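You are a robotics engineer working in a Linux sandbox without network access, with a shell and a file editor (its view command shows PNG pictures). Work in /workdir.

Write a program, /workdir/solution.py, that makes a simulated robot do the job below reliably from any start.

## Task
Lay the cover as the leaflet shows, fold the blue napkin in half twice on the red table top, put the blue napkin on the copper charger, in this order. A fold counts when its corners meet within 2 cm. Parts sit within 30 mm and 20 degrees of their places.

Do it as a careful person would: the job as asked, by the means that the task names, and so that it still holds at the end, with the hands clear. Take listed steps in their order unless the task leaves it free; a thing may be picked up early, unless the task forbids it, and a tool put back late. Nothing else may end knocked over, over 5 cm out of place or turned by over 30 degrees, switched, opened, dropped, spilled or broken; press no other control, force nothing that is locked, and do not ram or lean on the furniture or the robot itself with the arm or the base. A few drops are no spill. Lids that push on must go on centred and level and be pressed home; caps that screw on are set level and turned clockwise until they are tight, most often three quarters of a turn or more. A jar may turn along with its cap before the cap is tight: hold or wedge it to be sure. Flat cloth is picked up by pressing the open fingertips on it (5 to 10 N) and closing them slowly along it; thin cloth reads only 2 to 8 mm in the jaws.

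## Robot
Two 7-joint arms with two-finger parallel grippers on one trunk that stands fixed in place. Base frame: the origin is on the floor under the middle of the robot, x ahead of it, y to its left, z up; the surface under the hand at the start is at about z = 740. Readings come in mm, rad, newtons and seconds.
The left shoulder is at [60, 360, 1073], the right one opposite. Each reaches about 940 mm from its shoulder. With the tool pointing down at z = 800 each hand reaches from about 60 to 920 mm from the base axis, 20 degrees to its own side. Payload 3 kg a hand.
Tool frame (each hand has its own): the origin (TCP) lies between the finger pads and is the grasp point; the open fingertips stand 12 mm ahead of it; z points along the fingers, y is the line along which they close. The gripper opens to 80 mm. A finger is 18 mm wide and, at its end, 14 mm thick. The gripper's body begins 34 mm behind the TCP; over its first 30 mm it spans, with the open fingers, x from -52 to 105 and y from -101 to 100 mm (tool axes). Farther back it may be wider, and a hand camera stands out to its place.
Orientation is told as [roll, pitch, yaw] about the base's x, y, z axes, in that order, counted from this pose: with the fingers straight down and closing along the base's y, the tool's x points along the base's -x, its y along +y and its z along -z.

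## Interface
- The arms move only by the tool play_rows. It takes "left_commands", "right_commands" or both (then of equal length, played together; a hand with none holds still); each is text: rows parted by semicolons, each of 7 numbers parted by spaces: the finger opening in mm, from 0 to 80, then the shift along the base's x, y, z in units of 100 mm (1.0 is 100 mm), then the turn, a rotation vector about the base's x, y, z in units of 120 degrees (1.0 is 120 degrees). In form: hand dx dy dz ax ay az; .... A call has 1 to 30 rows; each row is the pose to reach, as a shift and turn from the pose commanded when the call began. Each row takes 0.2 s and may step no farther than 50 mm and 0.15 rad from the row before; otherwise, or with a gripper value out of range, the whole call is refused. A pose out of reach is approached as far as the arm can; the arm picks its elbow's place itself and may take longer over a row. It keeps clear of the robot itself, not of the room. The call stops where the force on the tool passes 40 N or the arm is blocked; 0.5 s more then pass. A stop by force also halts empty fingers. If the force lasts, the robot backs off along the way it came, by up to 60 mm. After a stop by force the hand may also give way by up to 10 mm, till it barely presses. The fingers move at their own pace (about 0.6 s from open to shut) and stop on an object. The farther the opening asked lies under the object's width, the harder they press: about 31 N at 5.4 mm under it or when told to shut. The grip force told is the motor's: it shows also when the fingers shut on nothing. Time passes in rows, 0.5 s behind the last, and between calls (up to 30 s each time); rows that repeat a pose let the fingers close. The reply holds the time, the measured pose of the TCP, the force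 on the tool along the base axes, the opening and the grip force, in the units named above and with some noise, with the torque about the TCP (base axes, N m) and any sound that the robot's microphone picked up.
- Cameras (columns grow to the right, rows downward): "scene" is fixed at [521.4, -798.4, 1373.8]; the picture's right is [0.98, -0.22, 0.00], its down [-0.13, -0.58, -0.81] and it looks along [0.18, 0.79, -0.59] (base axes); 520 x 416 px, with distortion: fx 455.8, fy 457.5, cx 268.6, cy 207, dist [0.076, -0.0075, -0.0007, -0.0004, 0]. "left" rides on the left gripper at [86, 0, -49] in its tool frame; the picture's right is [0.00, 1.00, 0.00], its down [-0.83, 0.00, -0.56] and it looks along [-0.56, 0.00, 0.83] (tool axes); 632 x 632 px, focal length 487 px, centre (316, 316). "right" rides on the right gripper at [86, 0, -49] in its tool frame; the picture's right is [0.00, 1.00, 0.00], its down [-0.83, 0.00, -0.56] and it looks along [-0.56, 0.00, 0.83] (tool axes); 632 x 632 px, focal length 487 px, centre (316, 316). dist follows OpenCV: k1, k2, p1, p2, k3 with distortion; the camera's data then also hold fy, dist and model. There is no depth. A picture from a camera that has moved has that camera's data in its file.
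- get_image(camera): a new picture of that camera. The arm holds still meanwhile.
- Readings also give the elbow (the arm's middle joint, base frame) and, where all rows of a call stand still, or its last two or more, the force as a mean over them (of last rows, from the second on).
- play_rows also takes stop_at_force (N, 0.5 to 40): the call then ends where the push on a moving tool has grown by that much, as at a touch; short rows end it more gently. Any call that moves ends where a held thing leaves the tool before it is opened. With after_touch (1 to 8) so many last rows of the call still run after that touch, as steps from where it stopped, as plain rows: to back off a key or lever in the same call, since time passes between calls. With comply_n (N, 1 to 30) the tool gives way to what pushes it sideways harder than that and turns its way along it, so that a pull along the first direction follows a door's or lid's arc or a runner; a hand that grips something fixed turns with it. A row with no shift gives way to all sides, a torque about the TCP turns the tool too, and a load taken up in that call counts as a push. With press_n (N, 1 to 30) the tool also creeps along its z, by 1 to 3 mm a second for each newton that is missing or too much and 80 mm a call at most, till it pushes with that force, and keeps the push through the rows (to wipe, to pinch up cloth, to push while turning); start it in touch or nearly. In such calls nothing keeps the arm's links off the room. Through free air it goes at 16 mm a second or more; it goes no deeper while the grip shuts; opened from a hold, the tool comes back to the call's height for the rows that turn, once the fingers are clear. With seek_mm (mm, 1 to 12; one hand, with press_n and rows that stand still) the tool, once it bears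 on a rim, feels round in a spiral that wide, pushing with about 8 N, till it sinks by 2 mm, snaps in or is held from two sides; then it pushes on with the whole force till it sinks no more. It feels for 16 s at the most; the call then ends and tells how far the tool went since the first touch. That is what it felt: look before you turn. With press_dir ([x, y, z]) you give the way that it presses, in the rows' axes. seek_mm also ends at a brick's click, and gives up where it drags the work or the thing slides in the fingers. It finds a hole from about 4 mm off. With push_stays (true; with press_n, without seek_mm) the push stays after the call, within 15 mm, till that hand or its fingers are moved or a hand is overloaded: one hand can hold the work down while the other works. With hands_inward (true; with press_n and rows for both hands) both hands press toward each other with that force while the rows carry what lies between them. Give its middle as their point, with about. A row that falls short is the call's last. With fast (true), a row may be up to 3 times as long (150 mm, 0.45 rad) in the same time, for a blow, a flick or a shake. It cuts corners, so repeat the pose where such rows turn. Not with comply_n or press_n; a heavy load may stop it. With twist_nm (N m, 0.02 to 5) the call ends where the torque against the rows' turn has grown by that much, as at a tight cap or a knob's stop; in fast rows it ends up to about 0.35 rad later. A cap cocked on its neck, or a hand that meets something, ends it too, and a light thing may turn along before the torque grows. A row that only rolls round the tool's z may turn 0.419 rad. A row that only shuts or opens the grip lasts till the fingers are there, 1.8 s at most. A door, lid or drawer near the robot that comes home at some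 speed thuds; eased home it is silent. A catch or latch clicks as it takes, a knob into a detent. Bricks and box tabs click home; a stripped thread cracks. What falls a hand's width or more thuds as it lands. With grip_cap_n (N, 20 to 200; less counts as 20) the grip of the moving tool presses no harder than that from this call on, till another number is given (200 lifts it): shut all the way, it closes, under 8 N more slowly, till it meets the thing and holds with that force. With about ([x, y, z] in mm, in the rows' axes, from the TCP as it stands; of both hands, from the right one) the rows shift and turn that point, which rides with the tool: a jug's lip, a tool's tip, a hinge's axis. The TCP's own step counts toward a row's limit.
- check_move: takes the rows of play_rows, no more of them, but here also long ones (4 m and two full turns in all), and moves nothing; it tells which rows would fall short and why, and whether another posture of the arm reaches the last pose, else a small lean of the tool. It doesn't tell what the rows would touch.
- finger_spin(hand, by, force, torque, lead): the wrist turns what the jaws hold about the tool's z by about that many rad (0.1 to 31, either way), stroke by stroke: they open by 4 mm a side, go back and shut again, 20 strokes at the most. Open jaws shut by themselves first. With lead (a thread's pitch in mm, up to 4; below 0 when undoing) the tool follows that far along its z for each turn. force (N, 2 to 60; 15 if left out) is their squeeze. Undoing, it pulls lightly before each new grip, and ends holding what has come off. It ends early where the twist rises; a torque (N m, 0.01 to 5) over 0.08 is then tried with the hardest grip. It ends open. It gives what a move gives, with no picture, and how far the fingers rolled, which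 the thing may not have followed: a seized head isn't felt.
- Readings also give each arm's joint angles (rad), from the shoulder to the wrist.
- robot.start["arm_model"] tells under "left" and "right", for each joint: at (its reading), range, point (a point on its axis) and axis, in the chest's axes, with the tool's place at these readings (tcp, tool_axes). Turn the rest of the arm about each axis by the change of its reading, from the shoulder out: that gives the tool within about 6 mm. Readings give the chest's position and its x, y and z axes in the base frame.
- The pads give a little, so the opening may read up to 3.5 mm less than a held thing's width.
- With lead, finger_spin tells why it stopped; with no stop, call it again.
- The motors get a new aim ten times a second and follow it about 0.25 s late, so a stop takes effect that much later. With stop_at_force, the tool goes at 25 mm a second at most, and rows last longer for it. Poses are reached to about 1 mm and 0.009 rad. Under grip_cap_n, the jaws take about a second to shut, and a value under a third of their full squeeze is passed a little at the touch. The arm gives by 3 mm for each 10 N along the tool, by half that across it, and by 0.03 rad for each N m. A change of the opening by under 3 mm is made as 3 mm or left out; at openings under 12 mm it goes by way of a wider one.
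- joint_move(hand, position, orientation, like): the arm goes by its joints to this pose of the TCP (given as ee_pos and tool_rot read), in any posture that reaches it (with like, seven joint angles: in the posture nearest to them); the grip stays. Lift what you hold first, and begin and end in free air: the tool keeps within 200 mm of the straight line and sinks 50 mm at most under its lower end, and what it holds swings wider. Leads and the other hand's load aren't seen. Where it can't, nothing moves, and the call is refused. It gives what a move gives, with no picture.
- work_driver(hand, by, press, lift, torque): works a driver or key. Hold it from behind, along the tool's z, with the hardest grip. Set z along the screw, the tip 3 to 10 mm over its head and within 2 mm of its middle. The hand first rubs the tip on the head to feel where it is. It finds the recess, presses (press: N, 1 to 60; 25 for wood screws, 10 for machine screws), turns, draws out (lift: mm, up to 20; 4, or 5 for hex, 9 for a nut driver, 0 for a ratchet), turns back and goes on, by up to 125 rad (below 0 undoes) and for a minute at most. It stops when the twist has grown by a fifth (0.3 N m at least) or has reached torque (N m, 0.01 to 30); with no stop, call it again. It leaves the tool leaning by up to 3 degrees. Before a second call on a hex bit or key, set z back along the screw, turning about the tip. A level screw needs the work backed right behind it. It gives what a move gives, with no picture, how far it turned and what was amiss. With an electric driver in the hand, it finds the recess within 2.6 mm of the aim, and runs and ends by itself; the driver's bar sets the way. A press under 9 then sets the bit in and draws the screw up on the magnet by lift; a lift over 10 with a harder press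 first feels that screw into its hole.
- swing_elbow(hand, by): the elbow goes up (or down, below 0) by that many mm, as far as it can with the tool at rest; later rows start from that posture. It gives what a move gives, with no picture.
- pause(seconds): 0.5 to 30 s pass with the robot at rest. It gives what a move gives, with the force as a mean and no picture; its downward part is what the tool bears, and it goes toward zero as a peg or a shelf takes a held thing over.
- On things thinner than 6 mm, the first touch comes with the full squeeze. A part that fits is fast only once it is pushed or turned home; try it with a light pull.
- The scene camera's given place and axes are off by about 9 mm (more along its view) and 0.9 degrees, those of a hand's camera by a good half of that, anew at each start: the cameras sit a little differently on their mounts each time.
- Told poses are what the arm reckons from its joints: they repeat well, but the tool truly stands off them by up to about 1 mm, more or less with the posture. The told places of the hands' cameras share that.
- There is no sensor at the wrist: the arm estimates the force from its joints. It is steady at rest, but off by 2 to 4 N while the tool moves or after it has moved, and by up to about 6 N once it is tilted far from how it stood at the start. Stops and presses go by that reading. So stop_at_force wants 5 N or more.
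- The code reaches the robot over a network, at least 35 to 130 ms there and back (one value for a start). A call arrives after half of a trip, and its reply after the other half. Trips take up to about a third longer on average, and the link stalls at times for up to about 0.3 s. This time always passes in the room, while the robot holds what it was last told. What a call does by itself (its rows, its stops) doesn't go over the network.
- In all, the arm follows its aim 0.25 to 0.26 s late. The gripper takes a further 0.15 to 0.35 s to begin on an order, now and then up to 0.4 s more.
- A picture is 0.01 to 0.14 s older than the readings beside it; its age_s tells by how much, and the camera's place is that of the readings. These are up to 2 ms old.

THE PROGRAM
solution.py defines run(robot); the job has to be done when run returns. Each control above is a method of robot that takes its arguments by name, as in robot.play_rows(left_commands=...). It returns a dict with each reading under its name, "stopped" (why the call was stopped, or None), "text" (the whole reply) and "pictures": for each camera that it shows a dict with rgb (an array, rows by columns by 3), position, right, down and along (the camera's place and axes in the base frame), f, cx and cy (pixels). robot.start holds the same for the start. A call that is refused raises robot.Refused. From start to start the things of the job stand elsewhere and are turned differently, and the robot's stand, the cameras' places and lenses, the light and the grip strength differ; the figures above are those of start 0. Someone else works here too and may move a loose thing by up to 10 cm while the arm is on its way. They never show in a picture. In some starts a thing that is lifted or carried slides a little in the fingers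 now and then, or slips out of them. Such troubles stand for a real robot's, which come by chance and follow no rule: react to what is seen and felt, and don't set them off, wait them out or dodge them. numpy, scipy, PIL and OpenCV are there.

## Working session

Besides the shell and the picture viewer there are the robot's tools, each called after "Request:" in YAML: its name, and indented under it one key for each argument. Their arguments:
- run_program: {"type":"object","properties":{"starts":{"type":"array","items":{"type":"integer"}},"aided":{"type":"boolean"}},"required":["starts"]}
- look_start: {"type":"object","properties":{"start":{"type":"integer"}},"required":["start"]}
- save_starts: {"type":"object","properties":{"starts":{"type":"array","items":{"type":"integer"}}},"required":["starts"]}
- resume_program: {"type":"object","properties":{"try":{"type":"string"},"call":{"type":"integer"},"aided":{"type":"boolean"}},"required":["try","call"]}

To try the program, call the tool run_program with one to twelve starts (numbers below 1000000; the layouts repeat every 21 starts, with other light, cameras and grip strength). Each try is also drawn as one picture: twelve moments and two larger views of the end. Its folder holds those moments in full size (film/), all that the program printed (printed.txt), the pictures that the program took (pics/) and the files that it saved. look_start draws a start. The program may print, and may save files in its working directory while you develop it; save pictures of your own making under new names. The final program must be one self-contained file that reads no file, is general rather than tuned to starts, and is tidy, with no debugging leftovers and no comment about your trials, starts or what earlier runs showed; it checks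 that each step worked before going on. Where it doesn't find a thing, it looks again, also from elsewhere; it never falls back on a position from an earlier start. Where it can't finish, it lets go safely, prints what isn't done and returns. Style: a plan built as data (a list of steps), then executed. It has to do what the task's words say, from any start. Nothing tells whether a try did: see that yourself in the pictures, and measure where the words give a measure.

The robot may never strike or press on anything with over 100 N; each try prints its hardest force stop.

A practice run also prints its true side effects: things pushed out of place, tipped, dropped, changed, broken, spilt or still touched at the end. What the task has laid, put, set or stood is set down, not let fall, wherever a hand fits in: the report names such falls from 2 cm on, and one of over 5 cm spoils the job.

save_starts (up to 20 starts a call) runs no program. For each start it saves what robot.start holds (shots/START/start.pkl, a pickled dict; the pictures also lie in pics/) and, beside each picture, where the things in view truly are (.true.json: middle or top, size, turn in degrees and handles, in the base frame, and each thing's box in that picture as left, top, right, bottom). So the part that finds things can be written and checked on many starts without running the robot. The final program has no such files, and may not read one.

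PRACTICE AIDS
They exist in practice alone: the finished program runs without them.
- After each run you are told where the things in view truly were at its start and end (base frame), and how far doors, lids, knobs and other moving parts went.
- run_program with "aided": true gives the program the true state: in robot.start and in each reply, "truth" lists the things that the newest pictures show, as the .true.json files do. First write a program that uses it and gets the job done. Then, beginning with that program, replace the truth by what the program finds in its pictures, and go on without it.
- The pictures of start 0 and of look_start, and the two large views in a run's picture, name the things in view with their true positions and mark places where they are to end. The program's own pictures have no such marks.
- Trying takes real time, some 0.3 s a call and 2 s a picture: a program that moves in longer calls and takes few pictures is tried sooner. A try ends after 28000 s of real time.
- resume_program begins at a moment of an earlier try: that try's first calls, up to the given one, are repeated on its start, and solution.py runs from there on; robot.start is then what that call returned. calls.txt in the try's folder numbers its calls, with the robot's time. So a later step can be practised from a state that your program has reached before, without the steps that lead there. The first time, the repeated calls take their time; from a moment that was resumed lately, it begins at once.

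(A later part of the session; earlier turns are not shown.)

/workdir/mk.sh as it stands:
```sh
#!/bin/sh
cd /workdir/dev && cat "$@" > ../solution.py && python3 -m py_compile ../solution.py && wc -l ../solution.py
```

Request:
run_program:
  starts: [0,1,2,4,5,6,8,9]
  aided: true

```text
start 0: the program ran to its end; ended at 107 s after 78 calls; force stops 1, the hardest at 40 N; side effects: none; picture: runs/021_start0/film.png
truly, at the start (base frame, mm): dessert fork middle [831.0, 275.0, 746.0], turned -92.0 degrees; dessert spoon middle [764.0, 339.0, 747.0], turned -94.0 degrees; blue shot glass middle [736.0, 136.0, 774.0], turned -62.0 degrees; pink favour box middle [856.0, -436.0, 761.0], turned -82.0 degrees; gold tea light middle [813.0, 103.0, 755.0], turned -95.0 degrees; blue napkin middle [588.0, 220.0, 758.0], its own corners [[619.0, 304.0, 742.0], [673.0, 174.0, 741.0], [638.0, 104.0, 741.0], [505.0, 228.0, 741.0]], 29% lying open; red table top top [810.0, 0.0, 740.0], turned -90.0 degrees; cover charger top [650.0, -170.0, 745.0], turned -90.0 degrees; copper charger middle [650.0, -170.0, 747.0], turned -90.0 degrees
truly, at the end (base frame, mm): dessert fork middle [831.0, 275.0, 746.0], turned -92.0 degrees; dessert spoon middle [764.0, 339.0, 747.0], turned -94.0 degrees; blue shot glass middle [739.0, 111.0, 774.0], turned -59.0 degrees; pink favour box middle [856.0, -436.0, 761.0], turned -82.0 degrees; gold tea light middle [813.0, 103.0, 755.0], turned -95.0 degrees; blue napkin middle [594.0, 216.0, 757.0], its own corners [[619.0, 304.0, 742.0], [681.0, 186.0, 741.0], [679.0, 114.0, 751.0], [501.0, 222.0, 741.0]], 31% lying open; red table top top [810.0, 0.0, 740.0], turned -90.0 degrees; cover charger top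 [650.0, -170.0, 745.0], turned -90.0 degrees; copper charger middle [650.0, -170.0, 747.0], turned -90.0 degrees; leaflet middle [1000.0, 53.0, 873.0], turned -81.0 degrees
(40, 22, 20, 7, 0) [(2.4, 2.4, [16.0, -16.0, -2.0]), (2.4, 2.4, [16.0, -16.0, 4.0]), (9.9, 2.4, [8.0, -5.0, 18.0]), (2.7, 2.7, [12.0, -13.0, 11.0]), (2.4, 2.4, [17.0, -16.0, 1.0])]

start 1: the program ran to its end; ended at 111 s after 78 calls; force stops 1, the hardest at 40 N; side effects: none; picture: runs/021_start1/film.png
truly, at the start (base frame, mm): dessert fork middle [843.0, 246.0, 746.0], turned -92.0 degrees; dessert spoon middle [742.0, 292.0, 747.0], turned -111.0 degrees; blue shot glass middle [712.0, 145.0, 774.0], turned -82.0 degrees; pink favour box middle [890.0, -281.0, 761.0], turned -88.0 degrees; gold tea light middle [766.0, 45.0, 755.0], turned -119.0 degrees; blue napkin middle [588.0, 220.0, 758.0], its own corners [[619.0, 304.0, 742.0], [673.0, 174.0, 741.0], [638.0, 104.0, 741.0], [505.0, 228.0, 741.0]], 29% lying open; red table top top [810.0, 0.0, 740.0], turned -90.0 degrees; cover charger top [650.0, -170.0, 745.0], turned -90.0 degrees; copper charger middle [650.0, -170.0, 747.0], turned -90.0 degrees
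truly, at the end (base frame, mm): dessert fork middle [843.0, 246.0, 746.0], turned -92.0 degrees; dessert spoon middle [742.0, 292.0, 747.0], turned -111.0 degrees; blue shot glass middle [730.0, 154.0, 774.0], turned -83.0 degrees; pink favour box middle [890.0, -281.0, 761.0], turned -88.0 degrees; gold tea light middle [766.0, 45.0, 755.0], turned -119.0 degrees; blue napkin middle [591.0, 208.0, 757.0], its own corners [[619.0, 305.0, 742.0], [680.0, 186.0, 741.0], [637.0, 60.0, 742.0], [498.0, 216.0, 741.0]], 32% lying open; red table top top [810.0, 0.0, 740.0], turned -90.0 degrees; copper charger middle [650.0, -170.0, 747.0], turned -90.0 degrees; leaflet middle [1038.0, -25.0, 873.0], turned -95.0 degrees
(40, 22, 4, 7, 0) [(2.5, 1.9, [14.0, -14.0, 5.0]), (2.2, 2.2, [17.0, -12.0, 14.0]), (3.4, 3.4, [16.0, -17.0, -5.0]), (2.2, 2.2, [17.0, -15.0, -15.0]), (2.5, 2.2, [16.0, -16.0, -9.0])]

start 2: the program ran to its end; ended at 108 s after 78 calls; force stops 0; side effects: none; picture: runs/021_start2/film.png
truly, at the start (base frame, mm): dessert fork middle [859.0, 298.0, 746.0], turned -75.0 degrees; dessert spoon middle [742.0, 292.0, 747.0], turned -87.0 degrees; blue shot glass middle [748.0, 29.0, 774.0], turned -87.0 degrees; pink favour box middle [903.0, -400.0, 761.0], turned -60.0 degrees; gold tea light middle [810.0, 65.0, 755.0], turned -94.0 degrees; blue napkin middle [588.0, 220.0, 758.0], its own corners [[619.0, 304.0, 742.0], [673.0, 174.0, 741.0], [638.0, 104.0, 741.0], [505.0, 228.0, 741.0]], 29% lying open; red table top top [810.0, 0.0, 740.0], turned -90.0 degrees; cover charger top [650.0, -170.0, 745.0], turned -90.0 degrees; copper charger middle [650.0, -170.0, 747.0], turned -90.0 degrees; leaflet middle [998.0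, -30.0, 873.0], turned -99.0 degrees
truly, at the end (base frame, mm): dessert fork middle [859.0, 298.0, 746.0], turned -75.0 degrees; dessert spoon middle [742.0, 292.0, 747.0], turned -87.0 degrees; blue shot glass middle [751.0, 4.0, 774.0], turned -62.0 degrees; pink favour box middle [903.0, -400.0, 761.0], turned -60.0 degrees; gold tea light middle [810.0, 65.0, 755.0], turned -94.0 degrees; blue napkin middle [593.0, 208.0, 756.0], its own corners [[621.0, 306.0, 742.0], [684.0, 191.0, 741.0], [676.0, 84.0, 745.0], [502.0, 221.0, 741.0]], 34% lying open; red table top top [810.0, 0.0, 740.0], turned -90.0 degrees; copper charger middle [650.0, -170.0, 747.0], turned -90.0 degrees; leaflet middle [998.0, -30.0, 873.0], turned -99.0 degrees
(40, 35, 4, 7, 0) [(2.1, 2.1, [25.0, -23.0, 3.0]), (2.5, 2.4, [26.0, -18.0, 3.0]), (2.8, 2.8, [20.0, -19.0, 10.0]), (2.0, 2.0, [31.0, -18.0, -5.0]), (2.9, 2.5, [26.0, -24.0, 4.0])]

start 4: the program ran to its end; ended at 85 s after 78 calls; force stops 0; side effects: none; picture: runs/021_start4/film.png
truly, at the start (base frame, mm): dessert fork middle [796.0, 271.0, 746.0], turned -73.0 degrees; dessert spoon middle [718.0, 260.0, 747.0], turned -85.0 degrees; blue shot glass middle [716.0, 117.0, 774.0], turned -95.0 degrees; pink favour box middle [706.0, -463.0, 761.0], turned -112.0 degrees; gold tea light middle [817.0, 105.0, 755.0], turned -66.0 degrees; blue napkin middle [588.0, 220.0, 758.0], its own corners [[619.0, 304.0, 742.0], [673.0, 174.0, 741.0], [638.0, 104.0, 741.0], [505.0, 228.0, 741.0]], 29% lying open; red table top top [810.0, 0.0, 740.0], turned -90.0 degrees; cover charger top [650.0, -170.0, 745.0], turned -90.0 degrees; copper charger middle [650.0, -170.0, 747.0], turned -90.0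 degrees
truly, at the end (base frame, mm): dessert fork middle [796.0, 271.0, 746.0], turned -73.0 degrees; dessert spoon middle [718.0, 260.0, 747.0], turned -85.0 degrees; blue shot glass middle [720.0, 99.0, 774.0], turned -95.0 degrees; pink favour box middle [706.0, -463.0, 761.0], turned -112.0 degrees; gold tea light middle [817.0, 105.0, 755.0], turned -66.0 degrees; blue napkin middle [592.0, 215.0, 757.0], its own corners [[619.0, 304.0, 742.0], [679.0, 183.0, 741.0], [671.0, 104.0, 750.0], [502.0, 224.0, 741.0]], 32% lying open; red table top top [810.0, 0.0, 740.0], turned -90.0 degrees; cover charger top [650.0, -170.0, 745.0], turned -90.0 degrees; copper charger middle [650.0, -170.0, 747.0], turned -90.0 degrees; leaflet middle [996.0, -87.0, 873.0], turned -81.0 degrees
(30, 28, 4, 7, 0) [(1.8, 1.8, [20.0, -19.0, -5.0]), (1.9, 1.9, [19.0, -16.0, -1.0]), (1.8, 1.8, [9.0, -25.0, -10.0]), (1.8, 1.8, [24.0, -14.0, -5.0]), (1.9, 1.9, [24.0, -15.0, -6.0])]

start 5: the program ran to its end; ended at 115 s after 78 calls; force stops 0; side effects: none; picture: runs/021_start5/film.png
truly, at the start (base frame, mm): dessert fork middle [852.0, 237.0, 746.0], turned -87.0 degrees; dessert spoon middle [757.0, 200.0, 747.0], turned -102.0 degrees; blue shot glass middle [735.0, 31.0, 774.0], turned -129.0 degrees; pink favour box middle [850.0, -357.0, 761.0], turned -91.0 degrees; gold tea light middle [828.0, 59.0, 755.0], turned -71.0 degrees; blue napkin middle [588.0, 220.0, 758.0], its own corners [[619.0, 304.0, 742.0], [673.0, 174.0, 741.0], [638.0, 104.0, 741.0], [505.0, 228.0, 741.0]], 29% lying open; red table top top [810.0, 0.0, 740.0], turned -90.0 degrees; cover charger top [650.0, -170.0, 745.0], turned -90.0 degrees; copper charger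 middle [650.0, -170.0, 747.0], turned -90.0 degrees
truly, at the end (base frame, mm): dessert fork middle [852.0, 237.0, 746.0], turned -87.0 degrees; dessert spoon middle [757.0, 200.0, 747.0], turned -102.0 degrees; blue shot glass middle [744.0, 6.0, 774.0], turned -117.0 degrees; pink favour box middle [850.0, -357.0, 761.0], turned -91.0 degrees; gold tea light middle [828.0, 59.0, 755.0], turned -71.0 degrees; blue napkin middle [599.0, 202.0, 756.0], its own corners [[635.0, 293.0, 742.0], [648.0, 132.0, 741.0], [670.0, 92.0, 741.0], [506.0, 216.0, 741.0]], 29% lying open; red table top top [810.0, 0.0, 740.0], turned -90.0 degrees; cover charger top [650.0, -170.0, 745.0], turned -90.0 degrees; copper charger middle [650.0, -170.0, 747.0], turned -90.0 degrees; leaflet middle [1017.0, 56.0, 873.0], turned -87.0 degrees
(52, 42, 4, 7, 0) [(3.0, 3.0, [31.0, -25.0, 1.0]), (2.7, 2.7, [27.0, -32.0, -4.0]), (3.0, 3.0, [28.0, -30.0, -7.0]), (3.2, 3.0, [29.0, -24.0, -4.0]), (3.5, 3.5, [35.0, -18.0, -5.0])]

start 6: the program ran to its end; ended at 104 s after 78 calls; force stops 0; side effects: none; picture: runs/021_start6/film.png
truly, at the start (base frame, mm): dessert fork middle [851.0, 334.0, 746.0], turned -79.0 degrees; dessert spoon middle [769.0, 304.0, 747.0], turned -81.0 degrees; blue shot glass middle [712.0, 153.0, 774.0], turned -67.0 degrees; pink favour box middle [817.0, -429.0, 761.0], turned -48.0 degrees; gold tea light middle [795.0, 77.0, 755.0], turned -83.0 degrees; blue napkin middle [588.0, 220.0, 758.0], its own corners [[619.0, 304.0, 742.0], [673.0, 174.0, 741.0], [638.0, 104.0, 741.0], [505.0, 228.0, 741.0]], 29% lying open; red table top top [810.0, 0.0, 740.0], turned -90.0 degrees; cover charger top [650.0, -170.0, 745.0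], turned -90.0 degrees; copper charger middle [650.0, -170.0, 747.0], turned -90.0 degrees
truly, at the end (base frame, mm): dessert fork middle [851.0, 334.0, 746.0], turned -79.0 degrees; dessert spoon middle [769.0, 304.0, 747.0], turned -81.0 degrees; blue shot glass middle [735.0, 144.0, 774.0], turned -65.0 degrees; pink favour box middle [817.0, -429.0, 761.0], turned -48.0 degrees; gold tea light middle [795.0, 77.0, 755.0], turned -83.0 degrees; blue napkin middle [591.0, 215.0, 757.0], its own corners [[619.0, 305.0, 742.0], [680.0, 190.0, 741.0], [652.0, 90.0, 743.0], [499.0, 214.0, 741.0]], 30% lying open; red table top top [810.0, 0.0, 740.0], turned -90.0 degrees; cover charger top [650.0, -170.0, 745.0], turned -90.0 degrees; copper charger middle [650.0, -170.0, 747.0], turned -90.0 degrees; leaflet middle [993.0, -28.0, 873.0], turned -86.0 degrees
(40, 30, 4, 11, 0) [(2.1, 2.1, [20.0, -19.0, 4.0]), (2.8, 2.5, [19.0, -19.0, 15.0]), (2.9, 2.8, [14.0, -28.0, -12.0]), (3.1, 2.9, [17.0, -22.0, -3.0]), (2.2, 2.2, [14.0, -27.0, -7.0])]

start 8: the program ran to its end; ended at 126 s after 78 calls; force stops 0; side effects: none; picture: runs/021_start8/film.png
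truly, at the start (base frame, mm): dessert fork middle [826.0, 331.0, 746.0], turned -89.0 degrees; dessert spoon middle [746.0, 268.0, 747.0], turned -106.0 degrees; blue shot glass middle [713.0, 27.0, 774.0], turned -128.0 degrees; pink favour box middle [733.0, -426.0, 761.0], turned -62.0 degrees; gold tea light middle [781.0, 112.0, 755.0], turned -70.0 degrees; blue napkin middle [588.0, 220.0, 758.0], its own corners [[619.0, 304.0, 742.0], [673.0, 174.0, 741.0], [638.0, 104.0, 741.0], [505.0, 228.0, 741.0]], 29% lying open; red table top top [810.0, 0.0, 740.0], turned -90.0 degrees; cover charger top [650.0, -170.0, 745.0], turned -90.0 degrees; copper charger middle [650.0, -170.0, 747.0], turned -90.0 degrees
truly, at the end (base frame, mm): dessert fork middle [826.0, 331.0, 746.0], turned -89.0 degrees; dessert spoon middle [746.0, 268.0, 747.0], turned -106.0 degrees; blue shot glass middle [728.0, 1.0, 774.0], turned -132.0 degrees; pink favour box middle [733.0, -426.0, 761.0], turned -62.0 degrees; gold tea light middle [781.0, 112.0, 755.0], turned -70.0 degrees; blue napkin middle [595.0, 208.0, 756.0], its own corners [[619.0, 305.0, 742.0], [684.0, 189.0, 741.0], [668.0, 93.0, 744.0], [506.0, 208.0, 741.0]], 33% lying open; red table top top [810.0, 0.0, 740.0], turned -90.0 degrees; cover charger top [650.0, -170.0, 745.0], turned -90.0 degrees; copper charger middle [650.0, -170.0, 747.0], turned -90.0 degrees; leaflet middle [1016.0, -13.0, 873.0], turned -88.0 degrees
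(36, 38, 4, 7, 90) [(1.8, 0.8, [24.0, -25.0, -53.0]), (0.0, 0.0, [29.0, -30.0, -53.0]), (3.1, 2.2, [10.0, -10.0, -25.0]), (2.0, 2.0, [9.0, -8.0, -31.0]), (3.1, 2.0, [12.0, -10.0, -25.0])]

start 9: the program ran to its end; ended at 112 s after 78 calls; force stops 0; side effects: none; picture: runs/021_start9/film.png
truly, at the start (base frame, mm): dessert fork middle [776.0, 347.0, 746.0], turned -97.0 degrees; dessert spoon middle [710.0, 324.0, 747.0], turned -91.0 degrees; blue shot glass middle [752.0, 75.0, 774.0], turned -93.0 degrees; pink favour box middle [811.0, -431.0, 761.0], turned -98.0 degrees; gold tea light middle [834.0, 27.0, 755.0], turned -100.0 degrees; blue napkin middle [588.0, 220.0, 758.0], its own corners [[619.0, 304.0, 742.0], [673.0, 174.0, 741.0], [638.0, 104.0, 741.0], [505.0, 228.0, 741.0]], 29% lying open; red table top top [810.0, 0.0, 740.0], turned -90.0 degrees; cover charger top [650.0, -170.0, 745.0], turned -90.0 degrees; copper charger middle [650.0, -170.0, 747.0], turned -90.0 degrees
truly, at the end (base frame, mm): dessert fork middle [776.0, 347.0, 746.0], turned -97.0 degrees; dessert spoon middle [710.0, 324.0, 747.0], turned -91.0 degrees; blue shot glass middle [752.0, 75.0, 774.0], turned -93.0 degrees; pink favour box middle [811.0, -431.0, 761.0], turned -98.0 degrees; gold tea light middle [834.0, 27.0, 755.0], turned -100.0 degrees; blue napkin middle [596.0, 208.0, 757.0], its own corners [[619.0, 304.0, 742.0], [680.0, 187.0, 741.0], [674.0, 89.0, 753.0], [504.0, 197.0, 741.0]], 31% lying open; red table top top [810.0, 0.0, 740.0], turned -90.0 degrees; cover charger top [650.0, -170.0, 745.0], turned -90.0 degrees; copper charger middle [650.0, -170.0, 747.0], turned -90.0 degrees; leaflet middle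 [989.0, -89.0, 873.0], turned -92.0 degrees
(40, 30, 4, 4, 0) [(2.6, 2.0, [20.0, -18.0, 6.0]), (2.0, 2.0, [23.0, -20.0, -14.0]), (3.0, 3.0, [20.0, -19.0, -13.0]), (2.3, 2.3, [19.0, -20.0, -0.0]), (3.3, 3.0, [22.0, -19.0, 15.0])]
```

```bash
cd /workdir; ls runs/021_start0/pics/*.png | tr '\n' ' '
```

```text
runs/021_start0/pics/000_left.png runs/021_start0/pics/000_right.png runs/021_start0/pics/000_scene.png runs/021_start0/pics/008_right.png runs/021_start0/pics/010_right.png runs/021_start0/pics/015_right.png runs/021_start0/pics/020_right.png runs/021_start0/pics/027_right.png runs/021_start0/pics/029_right.png runs/021_start0/pics/034_right.png runs/021_start0/pics/039_right.png runs/021_start0/pics/046_right.png runs/021_start0/pics/051_right.png runs/021_start0/pics/057_right.png runs/021_start0/pics/065_right.png runs/021_start0/pics/070_right.png runs/021_start0/pics/075_right.png runs/021_start0/pics/083_right.png runs/021_start0/pics/087_right.png runs/021_start0/pics/093_right.png 
```

```bash
cd /workdir && ls dev dev/tmp runs 2>/dev/null | head -120 && cat dev/mk.sh && cat dev/p1_motion.py
```

```text
dev:
aid.py
base.py
data.py
e1.py
e10.py
e11.py
e2.py
e3.py
e4.py
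e5.py
e6.py
e7.py
e8.py
e9.py
h.py
mont.py
p1_motion.py
p2_view.py
p3_parts.py
p4_table.py
p5_cell.py
p6_cover.py
p7_cloth.py

runs:
002_start1
003_start3
004_start16
005_start16
006_start16
008_start11
008_start14
008_start7
008_start8
009_start14
010_start11
010_start13
010_start15
010_start17
010_start18
010_start3
010_start7
010_start9
011_start11
012_start11
013_start11
014_start11
014_start13
014_start15
014_start3
015_start13
015_start15
015_start17
016_start13
017_start13
018_start13
019_start13
020_start13
021_start0
021_start1
021_start2
021_start4
021_start5
021_start6
021_start8
021_start9cat: dev/mk.sh: No such file or directory
```

```bash
cd /workdir/dev && cat p2_view.py && cat p3_parts.py
```

```text
# ---------------------------------------------------------------- pictures

CHARGER_RADIUS, CHARGER_RIM_Z, CHARGER_WELL_Z = 150.0, 754.5, 745.0
NO_MOUNT_ERROR = np.zeros(6)


class View:
    """A hand camera's picture, with the correction found for that camera's mount."""

    def __init__(self, picture, mount=NO_MOUNT_ERROR):
        self.told_at = np.array(picture["position"], float)
        told = np.array([picture["right"], picture["down"], picture["along"]], float).T
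        self.told_axes = Rotation.from_matrix(told).as_matrix()
        self.f, self.centre = picture["f"], np.array([picture["cx"], picture["cy"]]) - 0.5
        self.rgb = cv2.GaussianBlur(picture["rgb"].astype(np.float32), (0, 0), 0.8)
        red, green, blue = np.moveaxis(self.rgb + 4.0, 2, 0)
        self.green = np.log(green / red)        # the table is far below 0, white is 0
        self.blue = np.log(blue / green)        # gold is below 0, blue things above
        self.light = self.rgb.mean(axis=2)
        self.shape = self.light.shape
        self.remount(mount)

    def remount(self, mount):
        self.at = self.told_at + self.told_axes @ mount[:3]
        self.axes = self.told_axes @ Rotation.from_rotvec(mount[3:], degrees=True).as_matrix()
        return self

    def project(self, points):
        local = (np.asarray(points, float) - self.at) @ self.axes
        return self.centre + self.f * local[..., :2] / np.maximum(local[..., 2:], 1.0)

    def rays(self, pixels):
        flat = (np.asarray(pixels, float) - self.centre) / self.f
        return np.concatenate([flat, np.ones_like(flat[..., :1])], axis=-1) @ self.axes.T

    def ground(self, pixels, z):
        """Where these pixels' rays meet the level plane at that height."""
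        rays = self.rays(pixels)
        return self.at[:2] + rays[..., :2] * (z - self.at[2]) / np.minimum(rays[..., 2:], -0.02)

    def clear(self, pixels, margin=4):
        """Whether pixels lie in the picture and off the two corners that the open fingers fill."""
        height, width = self.shape
        u, v = pixels[..., 0], pixels[..., 1]
        inside = (u >= margin) & (u < width - margin) & (v >= margin) & (v < height - margin)
        return inside & ((v < 0.70 * height) | (np.abs(u - width / 2) < 0.23 * width))

    def sample(self, image, pixels):
        return ndimage.map_coordinates(image, [pixels[..., 1], pixels[..., 0]], order=1, mode="nearest")

    def off_table(self):
        return (self.green > -0.26) | (self.blue < -0.14) | (self.blue > 0.12)

    def copper(self):
        return (self.blue < -0.17) & (self.green > -0.55) & (self.green < 0.0)


def with_z(xy, z):
    xy = np.asarray(xy, float)
    return np.concatenate([xy, np.full_like(xy[..., :1], z)], axis=-1)


def circle(centre, radius, count=24):
    angles = np.linspace(0, 2 * math.pi, count, endpoint=False)
    return np.asarray(centre)[:2] + radius * np.stack([np.cos(angles), np.sin(angles)], axis=1)


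def blobs(mask, least):
    """Outlines of a mask's connected parts of at least that many pixels, the largest first."""
    outlines, _ = cv2.findContours(mask.astype(np.uint8), cv2.RETR_EXTERNAL, cv2.CHAIN_APPROX_NONE)
    outlines = [o[:, 0] for o in outlines if cv2.contourArea(o) >= least]
    return sorted(outlines, key=cv2.contourArea, reverse=True)


def morph(mask, operation, size):
    kernel = cv2.getStructuringElement(cv2.MORPH_ELLIPSE, (size, size))
    return cv2.morphologyEx(mask.astype(np.uint8), operation, kernel) > 0


def find_charger(view):
    """The charger's middle and pixels on its rim, or None."""
    for outline in blobs(morph(view.copper(), cv2.MORPH_OPEN, 5), 8000)[:2]:
        points = view.ground(outline[view.clear(outline)], CHARGER_RIM_Z)
        if len(points) < 200:
            continue
        inside = view.ground(outline.mean(axis=0), CHARGER_RIM_Z)
        fit = optimize.least_squares(lambda c: np.linalg.norm(points - c, axis=1) - CHARGER_RADIUS,
                                     inside, loss="cauchy", f_scale=4.0)
        rim = rim_pixels(view, fit.x)
        if len(rim) >= 50 and np.median(np.abs(fit.fun)) < 6.0:
            return fit.x, rim
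    return None


def rim_pixels(view, centre):
    """Sub-pixel points where the copper gives way to the table, sought along radii."""
    radii = np.arange(CHARGER_RADIUS - 14, CHARGER_RADIUS + 18, 0.25)
    spokes = view.project(with_z(np.stack([circle(centre, r, 180) for r in radii], axis=1), CHARGER_RIM_Z))
    spokes = spokes[view.clear(spokes).all(axis=1)]
    found = []
    for spoke, green, covered in zip(spokes, view.sample(view.rgb[..., 1], spokes),
                                     view.sample(view.off_table().astype(float), spokes)):
        if covered[:8].min() < 0.5 or covered[-24:].max() > 0.5:
            continue
        last = np.flatnonzero(covered > 0.5)[-1]
        near = np.arange(max(last - 12, 1), last + 12)
        found.append(spoke[near[np.argmax(green[near - 1] - green[near + 1])]])
    return np.array(found).reshape(-1, 2)


def fit_mount(sightings, centre):
    """The mount error that makes several views of the rim agree; also the rim's middle and misfit."""
    prior = np.array([5.0, 5.0, 5.0, 0.5, 0.5, 0.5])

    def misfit(x):
        errors = [np.linalg.norm(view.remount(x[:6]).ground(rim, CHARGER_RIM_Z) - x[6:], axis=1) - CHARGER_RADIUS
                  for view, rim in sightings]
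        return np.concatenate(errors + [2.0 * x[:6] / prior])

    fit = optimize.least_squares(misfit, np.concatenate([NO_MOUNT_ERROR, centre]), loss="soft_l1", f_scale=1.0)
    return fit.x[:6], fit.x[6:], float(np.median(np.abs(fit.fun[:-6])))


class Chart:
    """A view redrawn from straight above on a level plane, a pixel to the mm: rows x, columns y."""

    def __init__(self, view, z, low=None, high=None):
        if low is None:
            height, width = view.shape
            seen = view.ground([[0, 0], [width, 0], [0, height], [width, height]], z)
            low = np.maximum(seen.min(axis=0), (330, -800))
            high = np.minimum(seen.max(axis=0), (1060, 800))
        self.view, self.z, self.origin = view, z, np.floor(low)
        size = np.maximum(np.ceil(high) - self.origin, 80).astype(int)
        self.points = self.origin + np.moveaxis(np.indices(size), 0, 2)
        self.pixels = view.project(with_z(self.points, z)).astype(np.float32)
        steep = np.linalg.norm(self.points - view.at[:2], axis=2) < 1.9 * (view.at[2] - z)
        self.seen = view.clear(self.pixels) & steep

    def draw(self, image):
        return cv2.remap(image.astype(np.float32), self.pixels, None, cv2.INTER_LINEAR,
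                         borderMode=cv2.BORDER_REPLICATE)

    def mask(self, mask):
        return (self.draw(mask) > 0.5) & self.seen

    def place(self, outline):
        """Base coordinates of an outline's (column, row) points."""
        return self.origin + np.asarray(outline, float)[..., ::-1]

    def value(self, image, xy):
        where = np.moveaxis(np.asarray(xy, float) - self.origin, -1, 0)
        return ndimage.map_coordinates(image.astype(np.float32), where, order=1, mode="constant")


# ---------------------------------------------------------------- the parts of the cover

Spot = namedtuple("Spot", "xy yaw")
Part = namedtuple("Part", "height width grip_z symmetry outline")
# A mark is a colour that a part shows (weight above 0) or lacks (below 0) at points of its own frame.
Mark = namedtuple("Mark", "colour points weight")
Pattern = namedtuple("Pattern", "z marks least")

HANDLE = [(-90, 3), (-83, 6.5), (-68, 7), (-40, 5.5), (0, 3.5), (14, 3.2)]
FORK_PROFILE = np.array(HANDLE + [(23, 5), (35, 10.5), (48, 11), (90, 10)])
SPOON_PROFILE = np.array(HANDLE + [(31, 3.5), (36, 11), (46, 17), (60, 19.5), (74, 17), (84, 11), (89, 3)])
GLASS_TOP, GLASS_FOOT = (22.0, 808.0), (17.0, 740.0)       # radius, height


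def both_sides(profile):
    return np.vstack([profile, profile[::-1] * [1, -1]])


def square(half):
    return half * np.array([[1.0, 1], [-1, 1], [-1, -1], [1, -1]])


PARTS = {
    "fork": Part(14, 7, 753.5, 360, both_sides(FORK_PROFILE)),
    "spoon": Part(15, 9, 753.5, 360, both_sides(SPOON_PROFILE)),
    "glass": Part(68, 42, 786.0, 0, circle((0, 0), 23, 16)),
    "favour box": Part(42, 45, 764.0, 90, square(23)),
    "tea light": Part(30, 48, 758.0, 0, circle((0, 0), 24, 16)),
}


def patterns():
    grid = np.moveaxis(np.mgrid[-30:31:2, -30:31:2], 0, 2).reshape(-1, 2).astype(float)
    radius, lid, arms = np.hypot(*grid.T), np.abs(grid).max(axis=1) <= 20, np.abs(grid).min(axis=1)
    return {
        "glass": Pattern(804.0, [Mark("cobalt", grid[radius <= 17], 1.0)], 0.7),
        "favour box": Pattern(780.0, [Mark("bluish", grid[lid & (arms <= 2) & (radius > 9)], 0.6),
                                      Mark("pale", grid[lid & (arms >= 6)], 0.4)], 0.78),
        "tea light": Pattern(769.5, [Mark("white", grid[radius <= 20], 1.0),
                                     Mark("white", grid[(radius >= 24) & (radius <= 28)], -1.0)], 0.78),
    }


PATTERNS = patterns()


def colour(view, name):
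    """How surely each pixel shows that colour, from 0 to 1."""
    def above(values, level, softness=0.04):
        return np.clip(0.5 + (values - level) / (2 * softness), 0, 1)

    green, blue = view.green, view.blue
    bright = above(view.light, 1.15 * np.median(view.light[~view.off_table()]), 8.0)
    return {
        "gold": lambda: above(green, -0.24) * above(-blue, 0.0, 0.02) * bright,
        "pale": lambda: above(green, -0.32) * above(-blue, -0.02) * bright,
        "white": lambda: above(green, -0.11) * above(blue, -0.125, 0.02) * above(-blue, -0.05) * bright,
        "bluish": lambda: above(green, -0.12) * above(blue, 0.05),
        "cobalt": lambda: above(green, -0.1) * above(blue, 0.28),
    }[name]()


def placed(points, spot):
    """Points of a part's own frame, where they lie on the table."""
    return spot.xy + np.asarray(points) @ np.array([heading(spot.yaw), heading(spot.yaw + 90)])


def match_pattern(view, name):
    """The spot where the view shows most of a part's pattern, and how much of it."""
    pattern, symmetry = PATTERNS[name], PARTS[name].symmetry
    chart = Chart(view, pattern.z)
    layers = {m.colour: chart.draw(colour(view, m.colour)) * chart.seen for m in pattern.marks}
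    coarse = {c: cv2.GaussianBlur(layer, (0, 0), 1.2)[::2, ::2] for c, layer in layers.items()}
    reach = int(max(np.linalg.norm(m.points, axis=1).max() for m in pattern.marks) / 2) + 2
    best = (-math.inf, None)
    for yaw in np.arange(0, max(symmetry, 1), 10):
        kernels = {c: np.zeros((2 * reach + 1,) * 2, np.float32) for c in layers}
        for mark in pattern.marks:
            cells = np.rint(placed(mark.points / 2, Spot(reach, yaw))).astype(int)
            np.add.at(kernels[mark.colour], tuple(cells.T), mark.weight / len(cells))
        score = sum(cv2.filter2D(coarse[c], -1, kernels[c], borderType=cv2.BORDER_CONSTANT) for c in layers)
        cell = np.unravel_index(score.argmax(), score.shape)
        if score[cell] > best[0]:
            best = (score[cell], np.array([*(chart.origin + 2 * np.array(cell)), yaw]))

    def share(x, images):
        return sum(m.weight * chart.value(images[m.colour], placed(m.points, Spot(x[:2], x[2]))).mean()
                   for m in pattern.marks)

    smooth = {c: cv2.GaussianBlur(layer, (0, 0), 1.5) for c, layer in layers.items()}
    simplex = best[1] + np.vstack([np.zeros(3), 2.0 * np.eye(3)])
    x = optimize.minimize(lambda x: -share(x, smooth), best[1], method="Nelder-Mead",
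                          options={"initial_simplex": simplex, "xatol": 0.1, "fatol": 1e-3}).x
    return Spot(x[:2], wrap(x[2], symmetry) if symmetry else 0.0), share(x, layers)


def fit_glass(view, near):
    """The middle of an upright glass whose outline fits the blue patch near that point, or None."""
    chart = Chart(view, GLASS_TOP[1], near - 110, near + 110)
    body = morph(chart.mask((view.green > -0.27) & (view.blue > -0.07)), cv2.MORPH_OPEN, 5)
    outlines = [o for o in blobs(body, 800) if cv2.pointPolygonTest(o, (110, 110), False) > 0]
    if not outlines:
        return None
    points = chart.place(outlines[0])
    radii, heights = np.linspace(GLASS_TOP, GLASS_FOOT, 15).T
    shrink = (view.at[2] - GLASS_TOP[1]) / (view.at[2] - heights)

    def outside(centre):
        middles = view.at[:2] + (centre - view.at[:2]) * shrink[:, None]
        return (np.linalg.norm(points[:, None] - middles, axis=2) - radii * shrink).min(axis=1)

    away = heading(bearing(near - view.at[:2]))
    fits = [optimize.least_squares(outside, near + d * away, loss="cauchy", f_scale=1.5) for d in (0, 15, 30)]
    fit = min(fits, key=lambda f: f.cost)
    return Spot(fit.x, 0.0) if (np.abs(fit.fun) < 3).sum() > 80 else None


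def find_cutlery(view, name):
    """The fork or the spoon: a slim golden patch, told apart by its widths from end to end."""
    chart = Chart(view, TABLE_Z + 7)
    gold = morph(chart.draw(colour(view, "gold")) > 0.5, cv2.MORPH_CLOSE, 5)
    bulky = morph(morph(gold, cv2.MORPH_OPEN, 45), cv2.MORPH_DILATE, 5)
    profile = FORK_PROFILE if name == "fork" else SPOON_PROFILE
    for outline in blobs(gold & ~bulky & chart.seen, 1200):
        points = chart.place(outline)
        if not (chart.value(chart.seen, np.vstack([points + d for d in square(3)])) > 0.5).all():
            continue
        axis = np.linalg.svd(points - points.mean(axis=0), full_matrices=False)[2][0]
        along, across = points @ axis, points @ [-axis[1], axis[0]]
        if not 168 < np.ptp(along) < 194:
            continue
        slices = np.minimum((along - along.min()) / np.ptp(along) * 18, 17).astype(int)
        widths = np.array([np.ptp(across[slices == k]) for k in range(18)])
        middles = np.array([across[slices == k].min() for k in range(18)]) + widths / 2
        stations = np.linspace(-85, 85, 18)
        lean, offset = np.polyfit(stations, middles, 1)
        expected = 2 * np.interp(stations, *profile.T) + 1.5
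        errors = [math.sqrt(np.mean((widths - expected[::way])[1:-1] ** 2)) for way in (1, -1)]
        if min(errors) > 4.0 or np.abs(middles - lean * stations - offset).max() > 9:
            continue
        xy = axis * (along.min() + along.max()) / 2 + np.array([-axis[1], axis[0]]) * offset
        return Spot(xy, wrap(bearing(axis) + math.degrees(lean) + 180 * int(np.argmin(errors))))
    return None


def find_part(view, name):
    """Where the view shows a part, whole and the right way up, or None."""
    if name not in PATTERNS:
        return find_cutlery(view, name)
    spot, share = match_pattern(view, name)
    if share < PATTERNS[name].least:
        return None
    if name == "glass":
        spot = fit_glass(view, spot.xy)
    if spot is None:
        return None
    outline = with_z(placed(PARTS[name].outline, spot), PATTERNS[name].z)
    return spot if view.clear(view.project(outline)).all() else None


def still_there(view, name, spot):
    """Whether a close view, which may show only some of a part, shows it at that spot."""
    if name in PATTERNS:
        points, z = circle((0, 0), 13, 12), PATTERNS[name].z
    else:
        points, z = np.linspace((-80, 0), (80, 0), 33), TABLE_Z + 7
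    sideways = np.linspace(-5, 5, 5)[:, None, None] * [0, 1]
    pixels = view.project(with_z(placed(points + sideways, spot), z))
    seen = view.clear(pixels).all(axis=0)
    covered = view.sample(view.off_table().astype(float), pixels).max(axis=0) > 0.5
    return seen.sum() < len(points) / 4 or covered[seen].mean() > 0.85


def cloth_mask(view):
    return (view.green > -0.06) & (view.green + view.blue > 0.08) & (view.blue > 0.0) & (view.blue < 0.33)
```

```bash
cd /workdir && ls . tmp; cat mk.sh; cat dev/p1_motion.py
```

```text
.:
__pycache__
dev
mk.sh
pics
runs
shots
solution.py
start0
tmp

tmp:
a.png
b.png
c.png
cal.py
cl.py
col.py
d.py
ed.py
g.py
maps.py
plan.py
scenes0.png
scenes1.png
t.py
t2.py
tabs.py
v.py
#!/bin/sh
cd /workdir/dev && cat "$@" > ../solution.py && python3 -m py_compile ../solution.py && wc -l ../solution.py
import functools
import itertools
import math
from collections import namedtuple

import cv2
import numpy as np
from scipy import ndimage, optimize
from scipy.spatial.transform import Rotation

# ---------------------------------------------------------------- the robot

HANDS = ("left", "right")
OTHER = {"left": "right", "right": "left"}
SIDE = {"left": 1.0, "right": -1.0}
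TABLE_Z = 740.0
TIP = 12.0                      # the fingertips stand this far ahead of the TCP
TOUCH_Z = TABLE_Z + TIP         # TCP height at which they meet the table
ARM_REACH = 712.0               # shoulder to wrist centre, a little short of stretched
WRIST_BACK, WRIST_SIDE = 207.0, 88.0
FINGERS_DOWN = np.diag([-1.0, 1.0, -1.0])
CAMERA_AT = np.array([86.0, 0.0, -49.0])
CAMERA_LEAN = 34.2


class Trouble(Exception):
    """A step went wrong in a way that another attempt may mend."""


def heading(deg):
    return np.array([math.cos(math.radians(deg)), math.sin(math.radians(deg))])


def bearing(v):
    return math.degrees(math.atan2(v[1], v[0]))


def wrap(deg, period=360.0):
    return (deg + period / 2) % period - period / 2


def length(v):
    return float(np.linalg.norm(v))


def pose(xy, z, yaw=0.0, pitch=0.0, roll=0.0):
    """A tool pose: x, y, z in mm, then roll, pitch, yaw in degrees."""
    return np.array([xy[0], xy[1], z, roll, pitch, yaw], float)


def raised(p, dz):
    return p + [0, 0, dz, 0, 0, 0]


def at_height(p, z):
    return raised(p, z - p[2])


def turn_of(p):
    return Rotation.from_euler("xyz", p[3:], degrees=True)


def tool_axes(p):
    (sr, sp, sy), (cr, cp, cy) = np.sin(np.radians(p[3:])), np.cos(np.radians(p[3:]))
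    turn = np.array([[cy * cp, cy * sp * sr - sy * cr, cy * sp * cr + sy * sr],
                     [sy * cp, sy * sp * sr + cy * cr, sy * sp * cr - cy * sr],
                     [-sp, cp * sr, cp * cr]])
    return turn @ FINGERS_DOWN


def shoulder(hand):
    return np.array([60.0, 360.0 * SIDE[hand], 1073.0])


def wrist_twist(hand, p):
    """The tool's yaw against the arm's own direction, counted the way the wrist turns farther."""
    twist = -SIDE[hand] * (p[5] - bearing(p[:2] - shoulder(hand)[:2]))
    return 45.0 + wrap(twist - 45.0)


def unwound(hand, p):
    """The same pose, its yaw written so that blends stay inside the wrist's range."""
    q = p.copy()
    q[5] = bearing(p[:2] - shoulder(hand)[:2]) - SIDE[hand] * wrist_twist(hand, p)
    return q


def stretch(hand, p):
    """Distance from the shoulder to the wrist centre at this tool pose."""
    along = tool_axes(p)[:, 2]
    v = p[:3] - WRIST_BACK * along - shoulder(hand)
    axial = v @ along
    return math.hypot(axial, length(v - axial * along) - WRIST_SIDE)


def reachable(hand, p):
    return stretch(hand, p) <= ARM_REACH and -105.0 <= wrist_twist(hand, p) <= 198.0


def drawn_in(hand, poses):
    """The path through these poses in short legs, bent toward the shoulder where it would leave the reach."""
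    path = [poses[0]]
    for a, b in zip(poses, poses[1:]):
        legs = math.ceil(max(length((b - a)[:3]) / 40.0, np.abs(b - a)[3:].sum() / 7.5))
        for p in np.linspace(a, b, legs + 1)[1:]:
            while stretch(hand, p) > ARM_REACH + 1.0:
                p[:2] += 2.0 * heading(bearing(shoulder(hand)[:2] - p[:2]))
            path.append(p)
    return path


def viewpoint(target, distance, yaw, pitch):
    """The tool pose from which its camera looks at a point from that far."""
    p = pose((0, 0), 0, yaw, pitch)
    axes = tool_axes(p)
    lean = math.radians(CAMERA_LEAN)
    sight = axes @ [-math.sin(lean), 0.0, math.cos(lean)]
    p[:3] = np.asarray(target, float) - distance * sight - axes @ CAMERA_AT
    return p


class Arms:
    """Absolute tool paths on top of the robot's relative rows."""

    def __init__(self, robot):
        self.robot = robot
        self.reply = robot.start
        self.aim = {h: self.measured(h) for h in HANDS}
        self.opening = {h: min(80.0, self.width(h)) for h in HANDS}
        self.pressed = set()        # hands whose aim a press has shifted

    def measured(self, hand):
        angles = np.degrees(self.reply[hand + "_tool_rot"])
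        return unwound(hand, np.concatenate([self.reply[hand + "_ee_pos"], angles]))

    def width(self, hand):
        return self.reply[hand + "_width"]

    def force(self, hand):
        return np.array(self.reply[hand + "_wrist_force"])

    def arrived(self, hand, p, within=2.0):
        here = self.measured(hand)
        turn = math.degrees((turn_of(here) * turn_of(p).inv()).magnitude())
        return length(here[:3] - p[:3]) <= within and turn <= within / 2

    def play(self, paths, openings=None, **options):
        """Plays one pose a row for each hand, with one opening or one a row; returns why it stopped, if it did."""
        rows = max(len(path) for path in paths.values())
        openings = {hand: np.broadcast_to((openings or {}).get(hand, self.opening[hand]), rows) for hand in paths}
        for first in range(0, rows, 30):
            commands = {}
            for hand, path in paths.items():
                part = list(zip(openings[hand], list(path) + [path[-1]] * rows))[first:first + 30]
                commands[hand + "_commands"] = "; ".join(self.row(hand, *row) for row in part)
                self.opening[hand], self.aim[hand] = part[-1][0], part[-1][1].copy()
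            self.reply = self.robot.play_rows(**commands, **options)
            stopped = self.reply["stopped"]
            if "out of reach" in self.reply["text"] or not ("press_n" in options or all(
                    self.arrived(hand, self.aim[hand], 9.0) for hand in paths)):
                stopped = stopped or "fell short"
            for hand in paths:
                if stopped or "press_n" in options or hand in self.pressed:
                    self.aim[hand] = self.measured(hand)
            self.pressed = self.pressed | set(paths) if "press_n" in options else self.pressed - set(paths)
            if stopped:
                return stopped
        return None

    def row(self, hand, opening, p):
        shift = (p[:3] - self.aim[hand][:3]) / 100.0
        turn = (turn_of(p) * turn_of(self.aim[hand]).inv()).as_rotvec() / math.radians(120.0)
        return " ".join("%.5f" % v for v in (opening, *shift, *turn))

    def paths(self, *goals, step=45.0):
        """Rows through a series of {hand: pose}, the hands keeping pace with each other."""
        here = {hand: self.aim[hand] for goal in goals for hand in goal}
        paths = {hand: [] for hand in here}
        for goal in goals:
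            there = {h: unwound(h, goal[h]) if h in goal else here[h] for h in here}
            rows = max(math.ceil(max(length((there[h] - here[h])[:3]) / step,
                                     np.abs(there[h] - here[h])[3:].sum() / 8.0, 1.0)) for h in here)
            for hand in here:
                paths[hand] += list(np.linspace(here[hand], there[hand], rows + 1)[1:])
            here = there
        return paths

    def move(self, hand, *poses, opening=None, step=45.0, **options):
        openings = None if opening is None else {hand: opening}
        return self.play(self.paths(*({hand: p} for p in poses), step=step), openings, **options)

    def grip(self, hand, opening, rows=1, **options):
        return self.play({hand: [self.aim[hand]] * rows}, {hand: opening}, **options)

    def picture(self, camera):
        return self.robot.get_image(camera=camera)["pictures"][camera]
```

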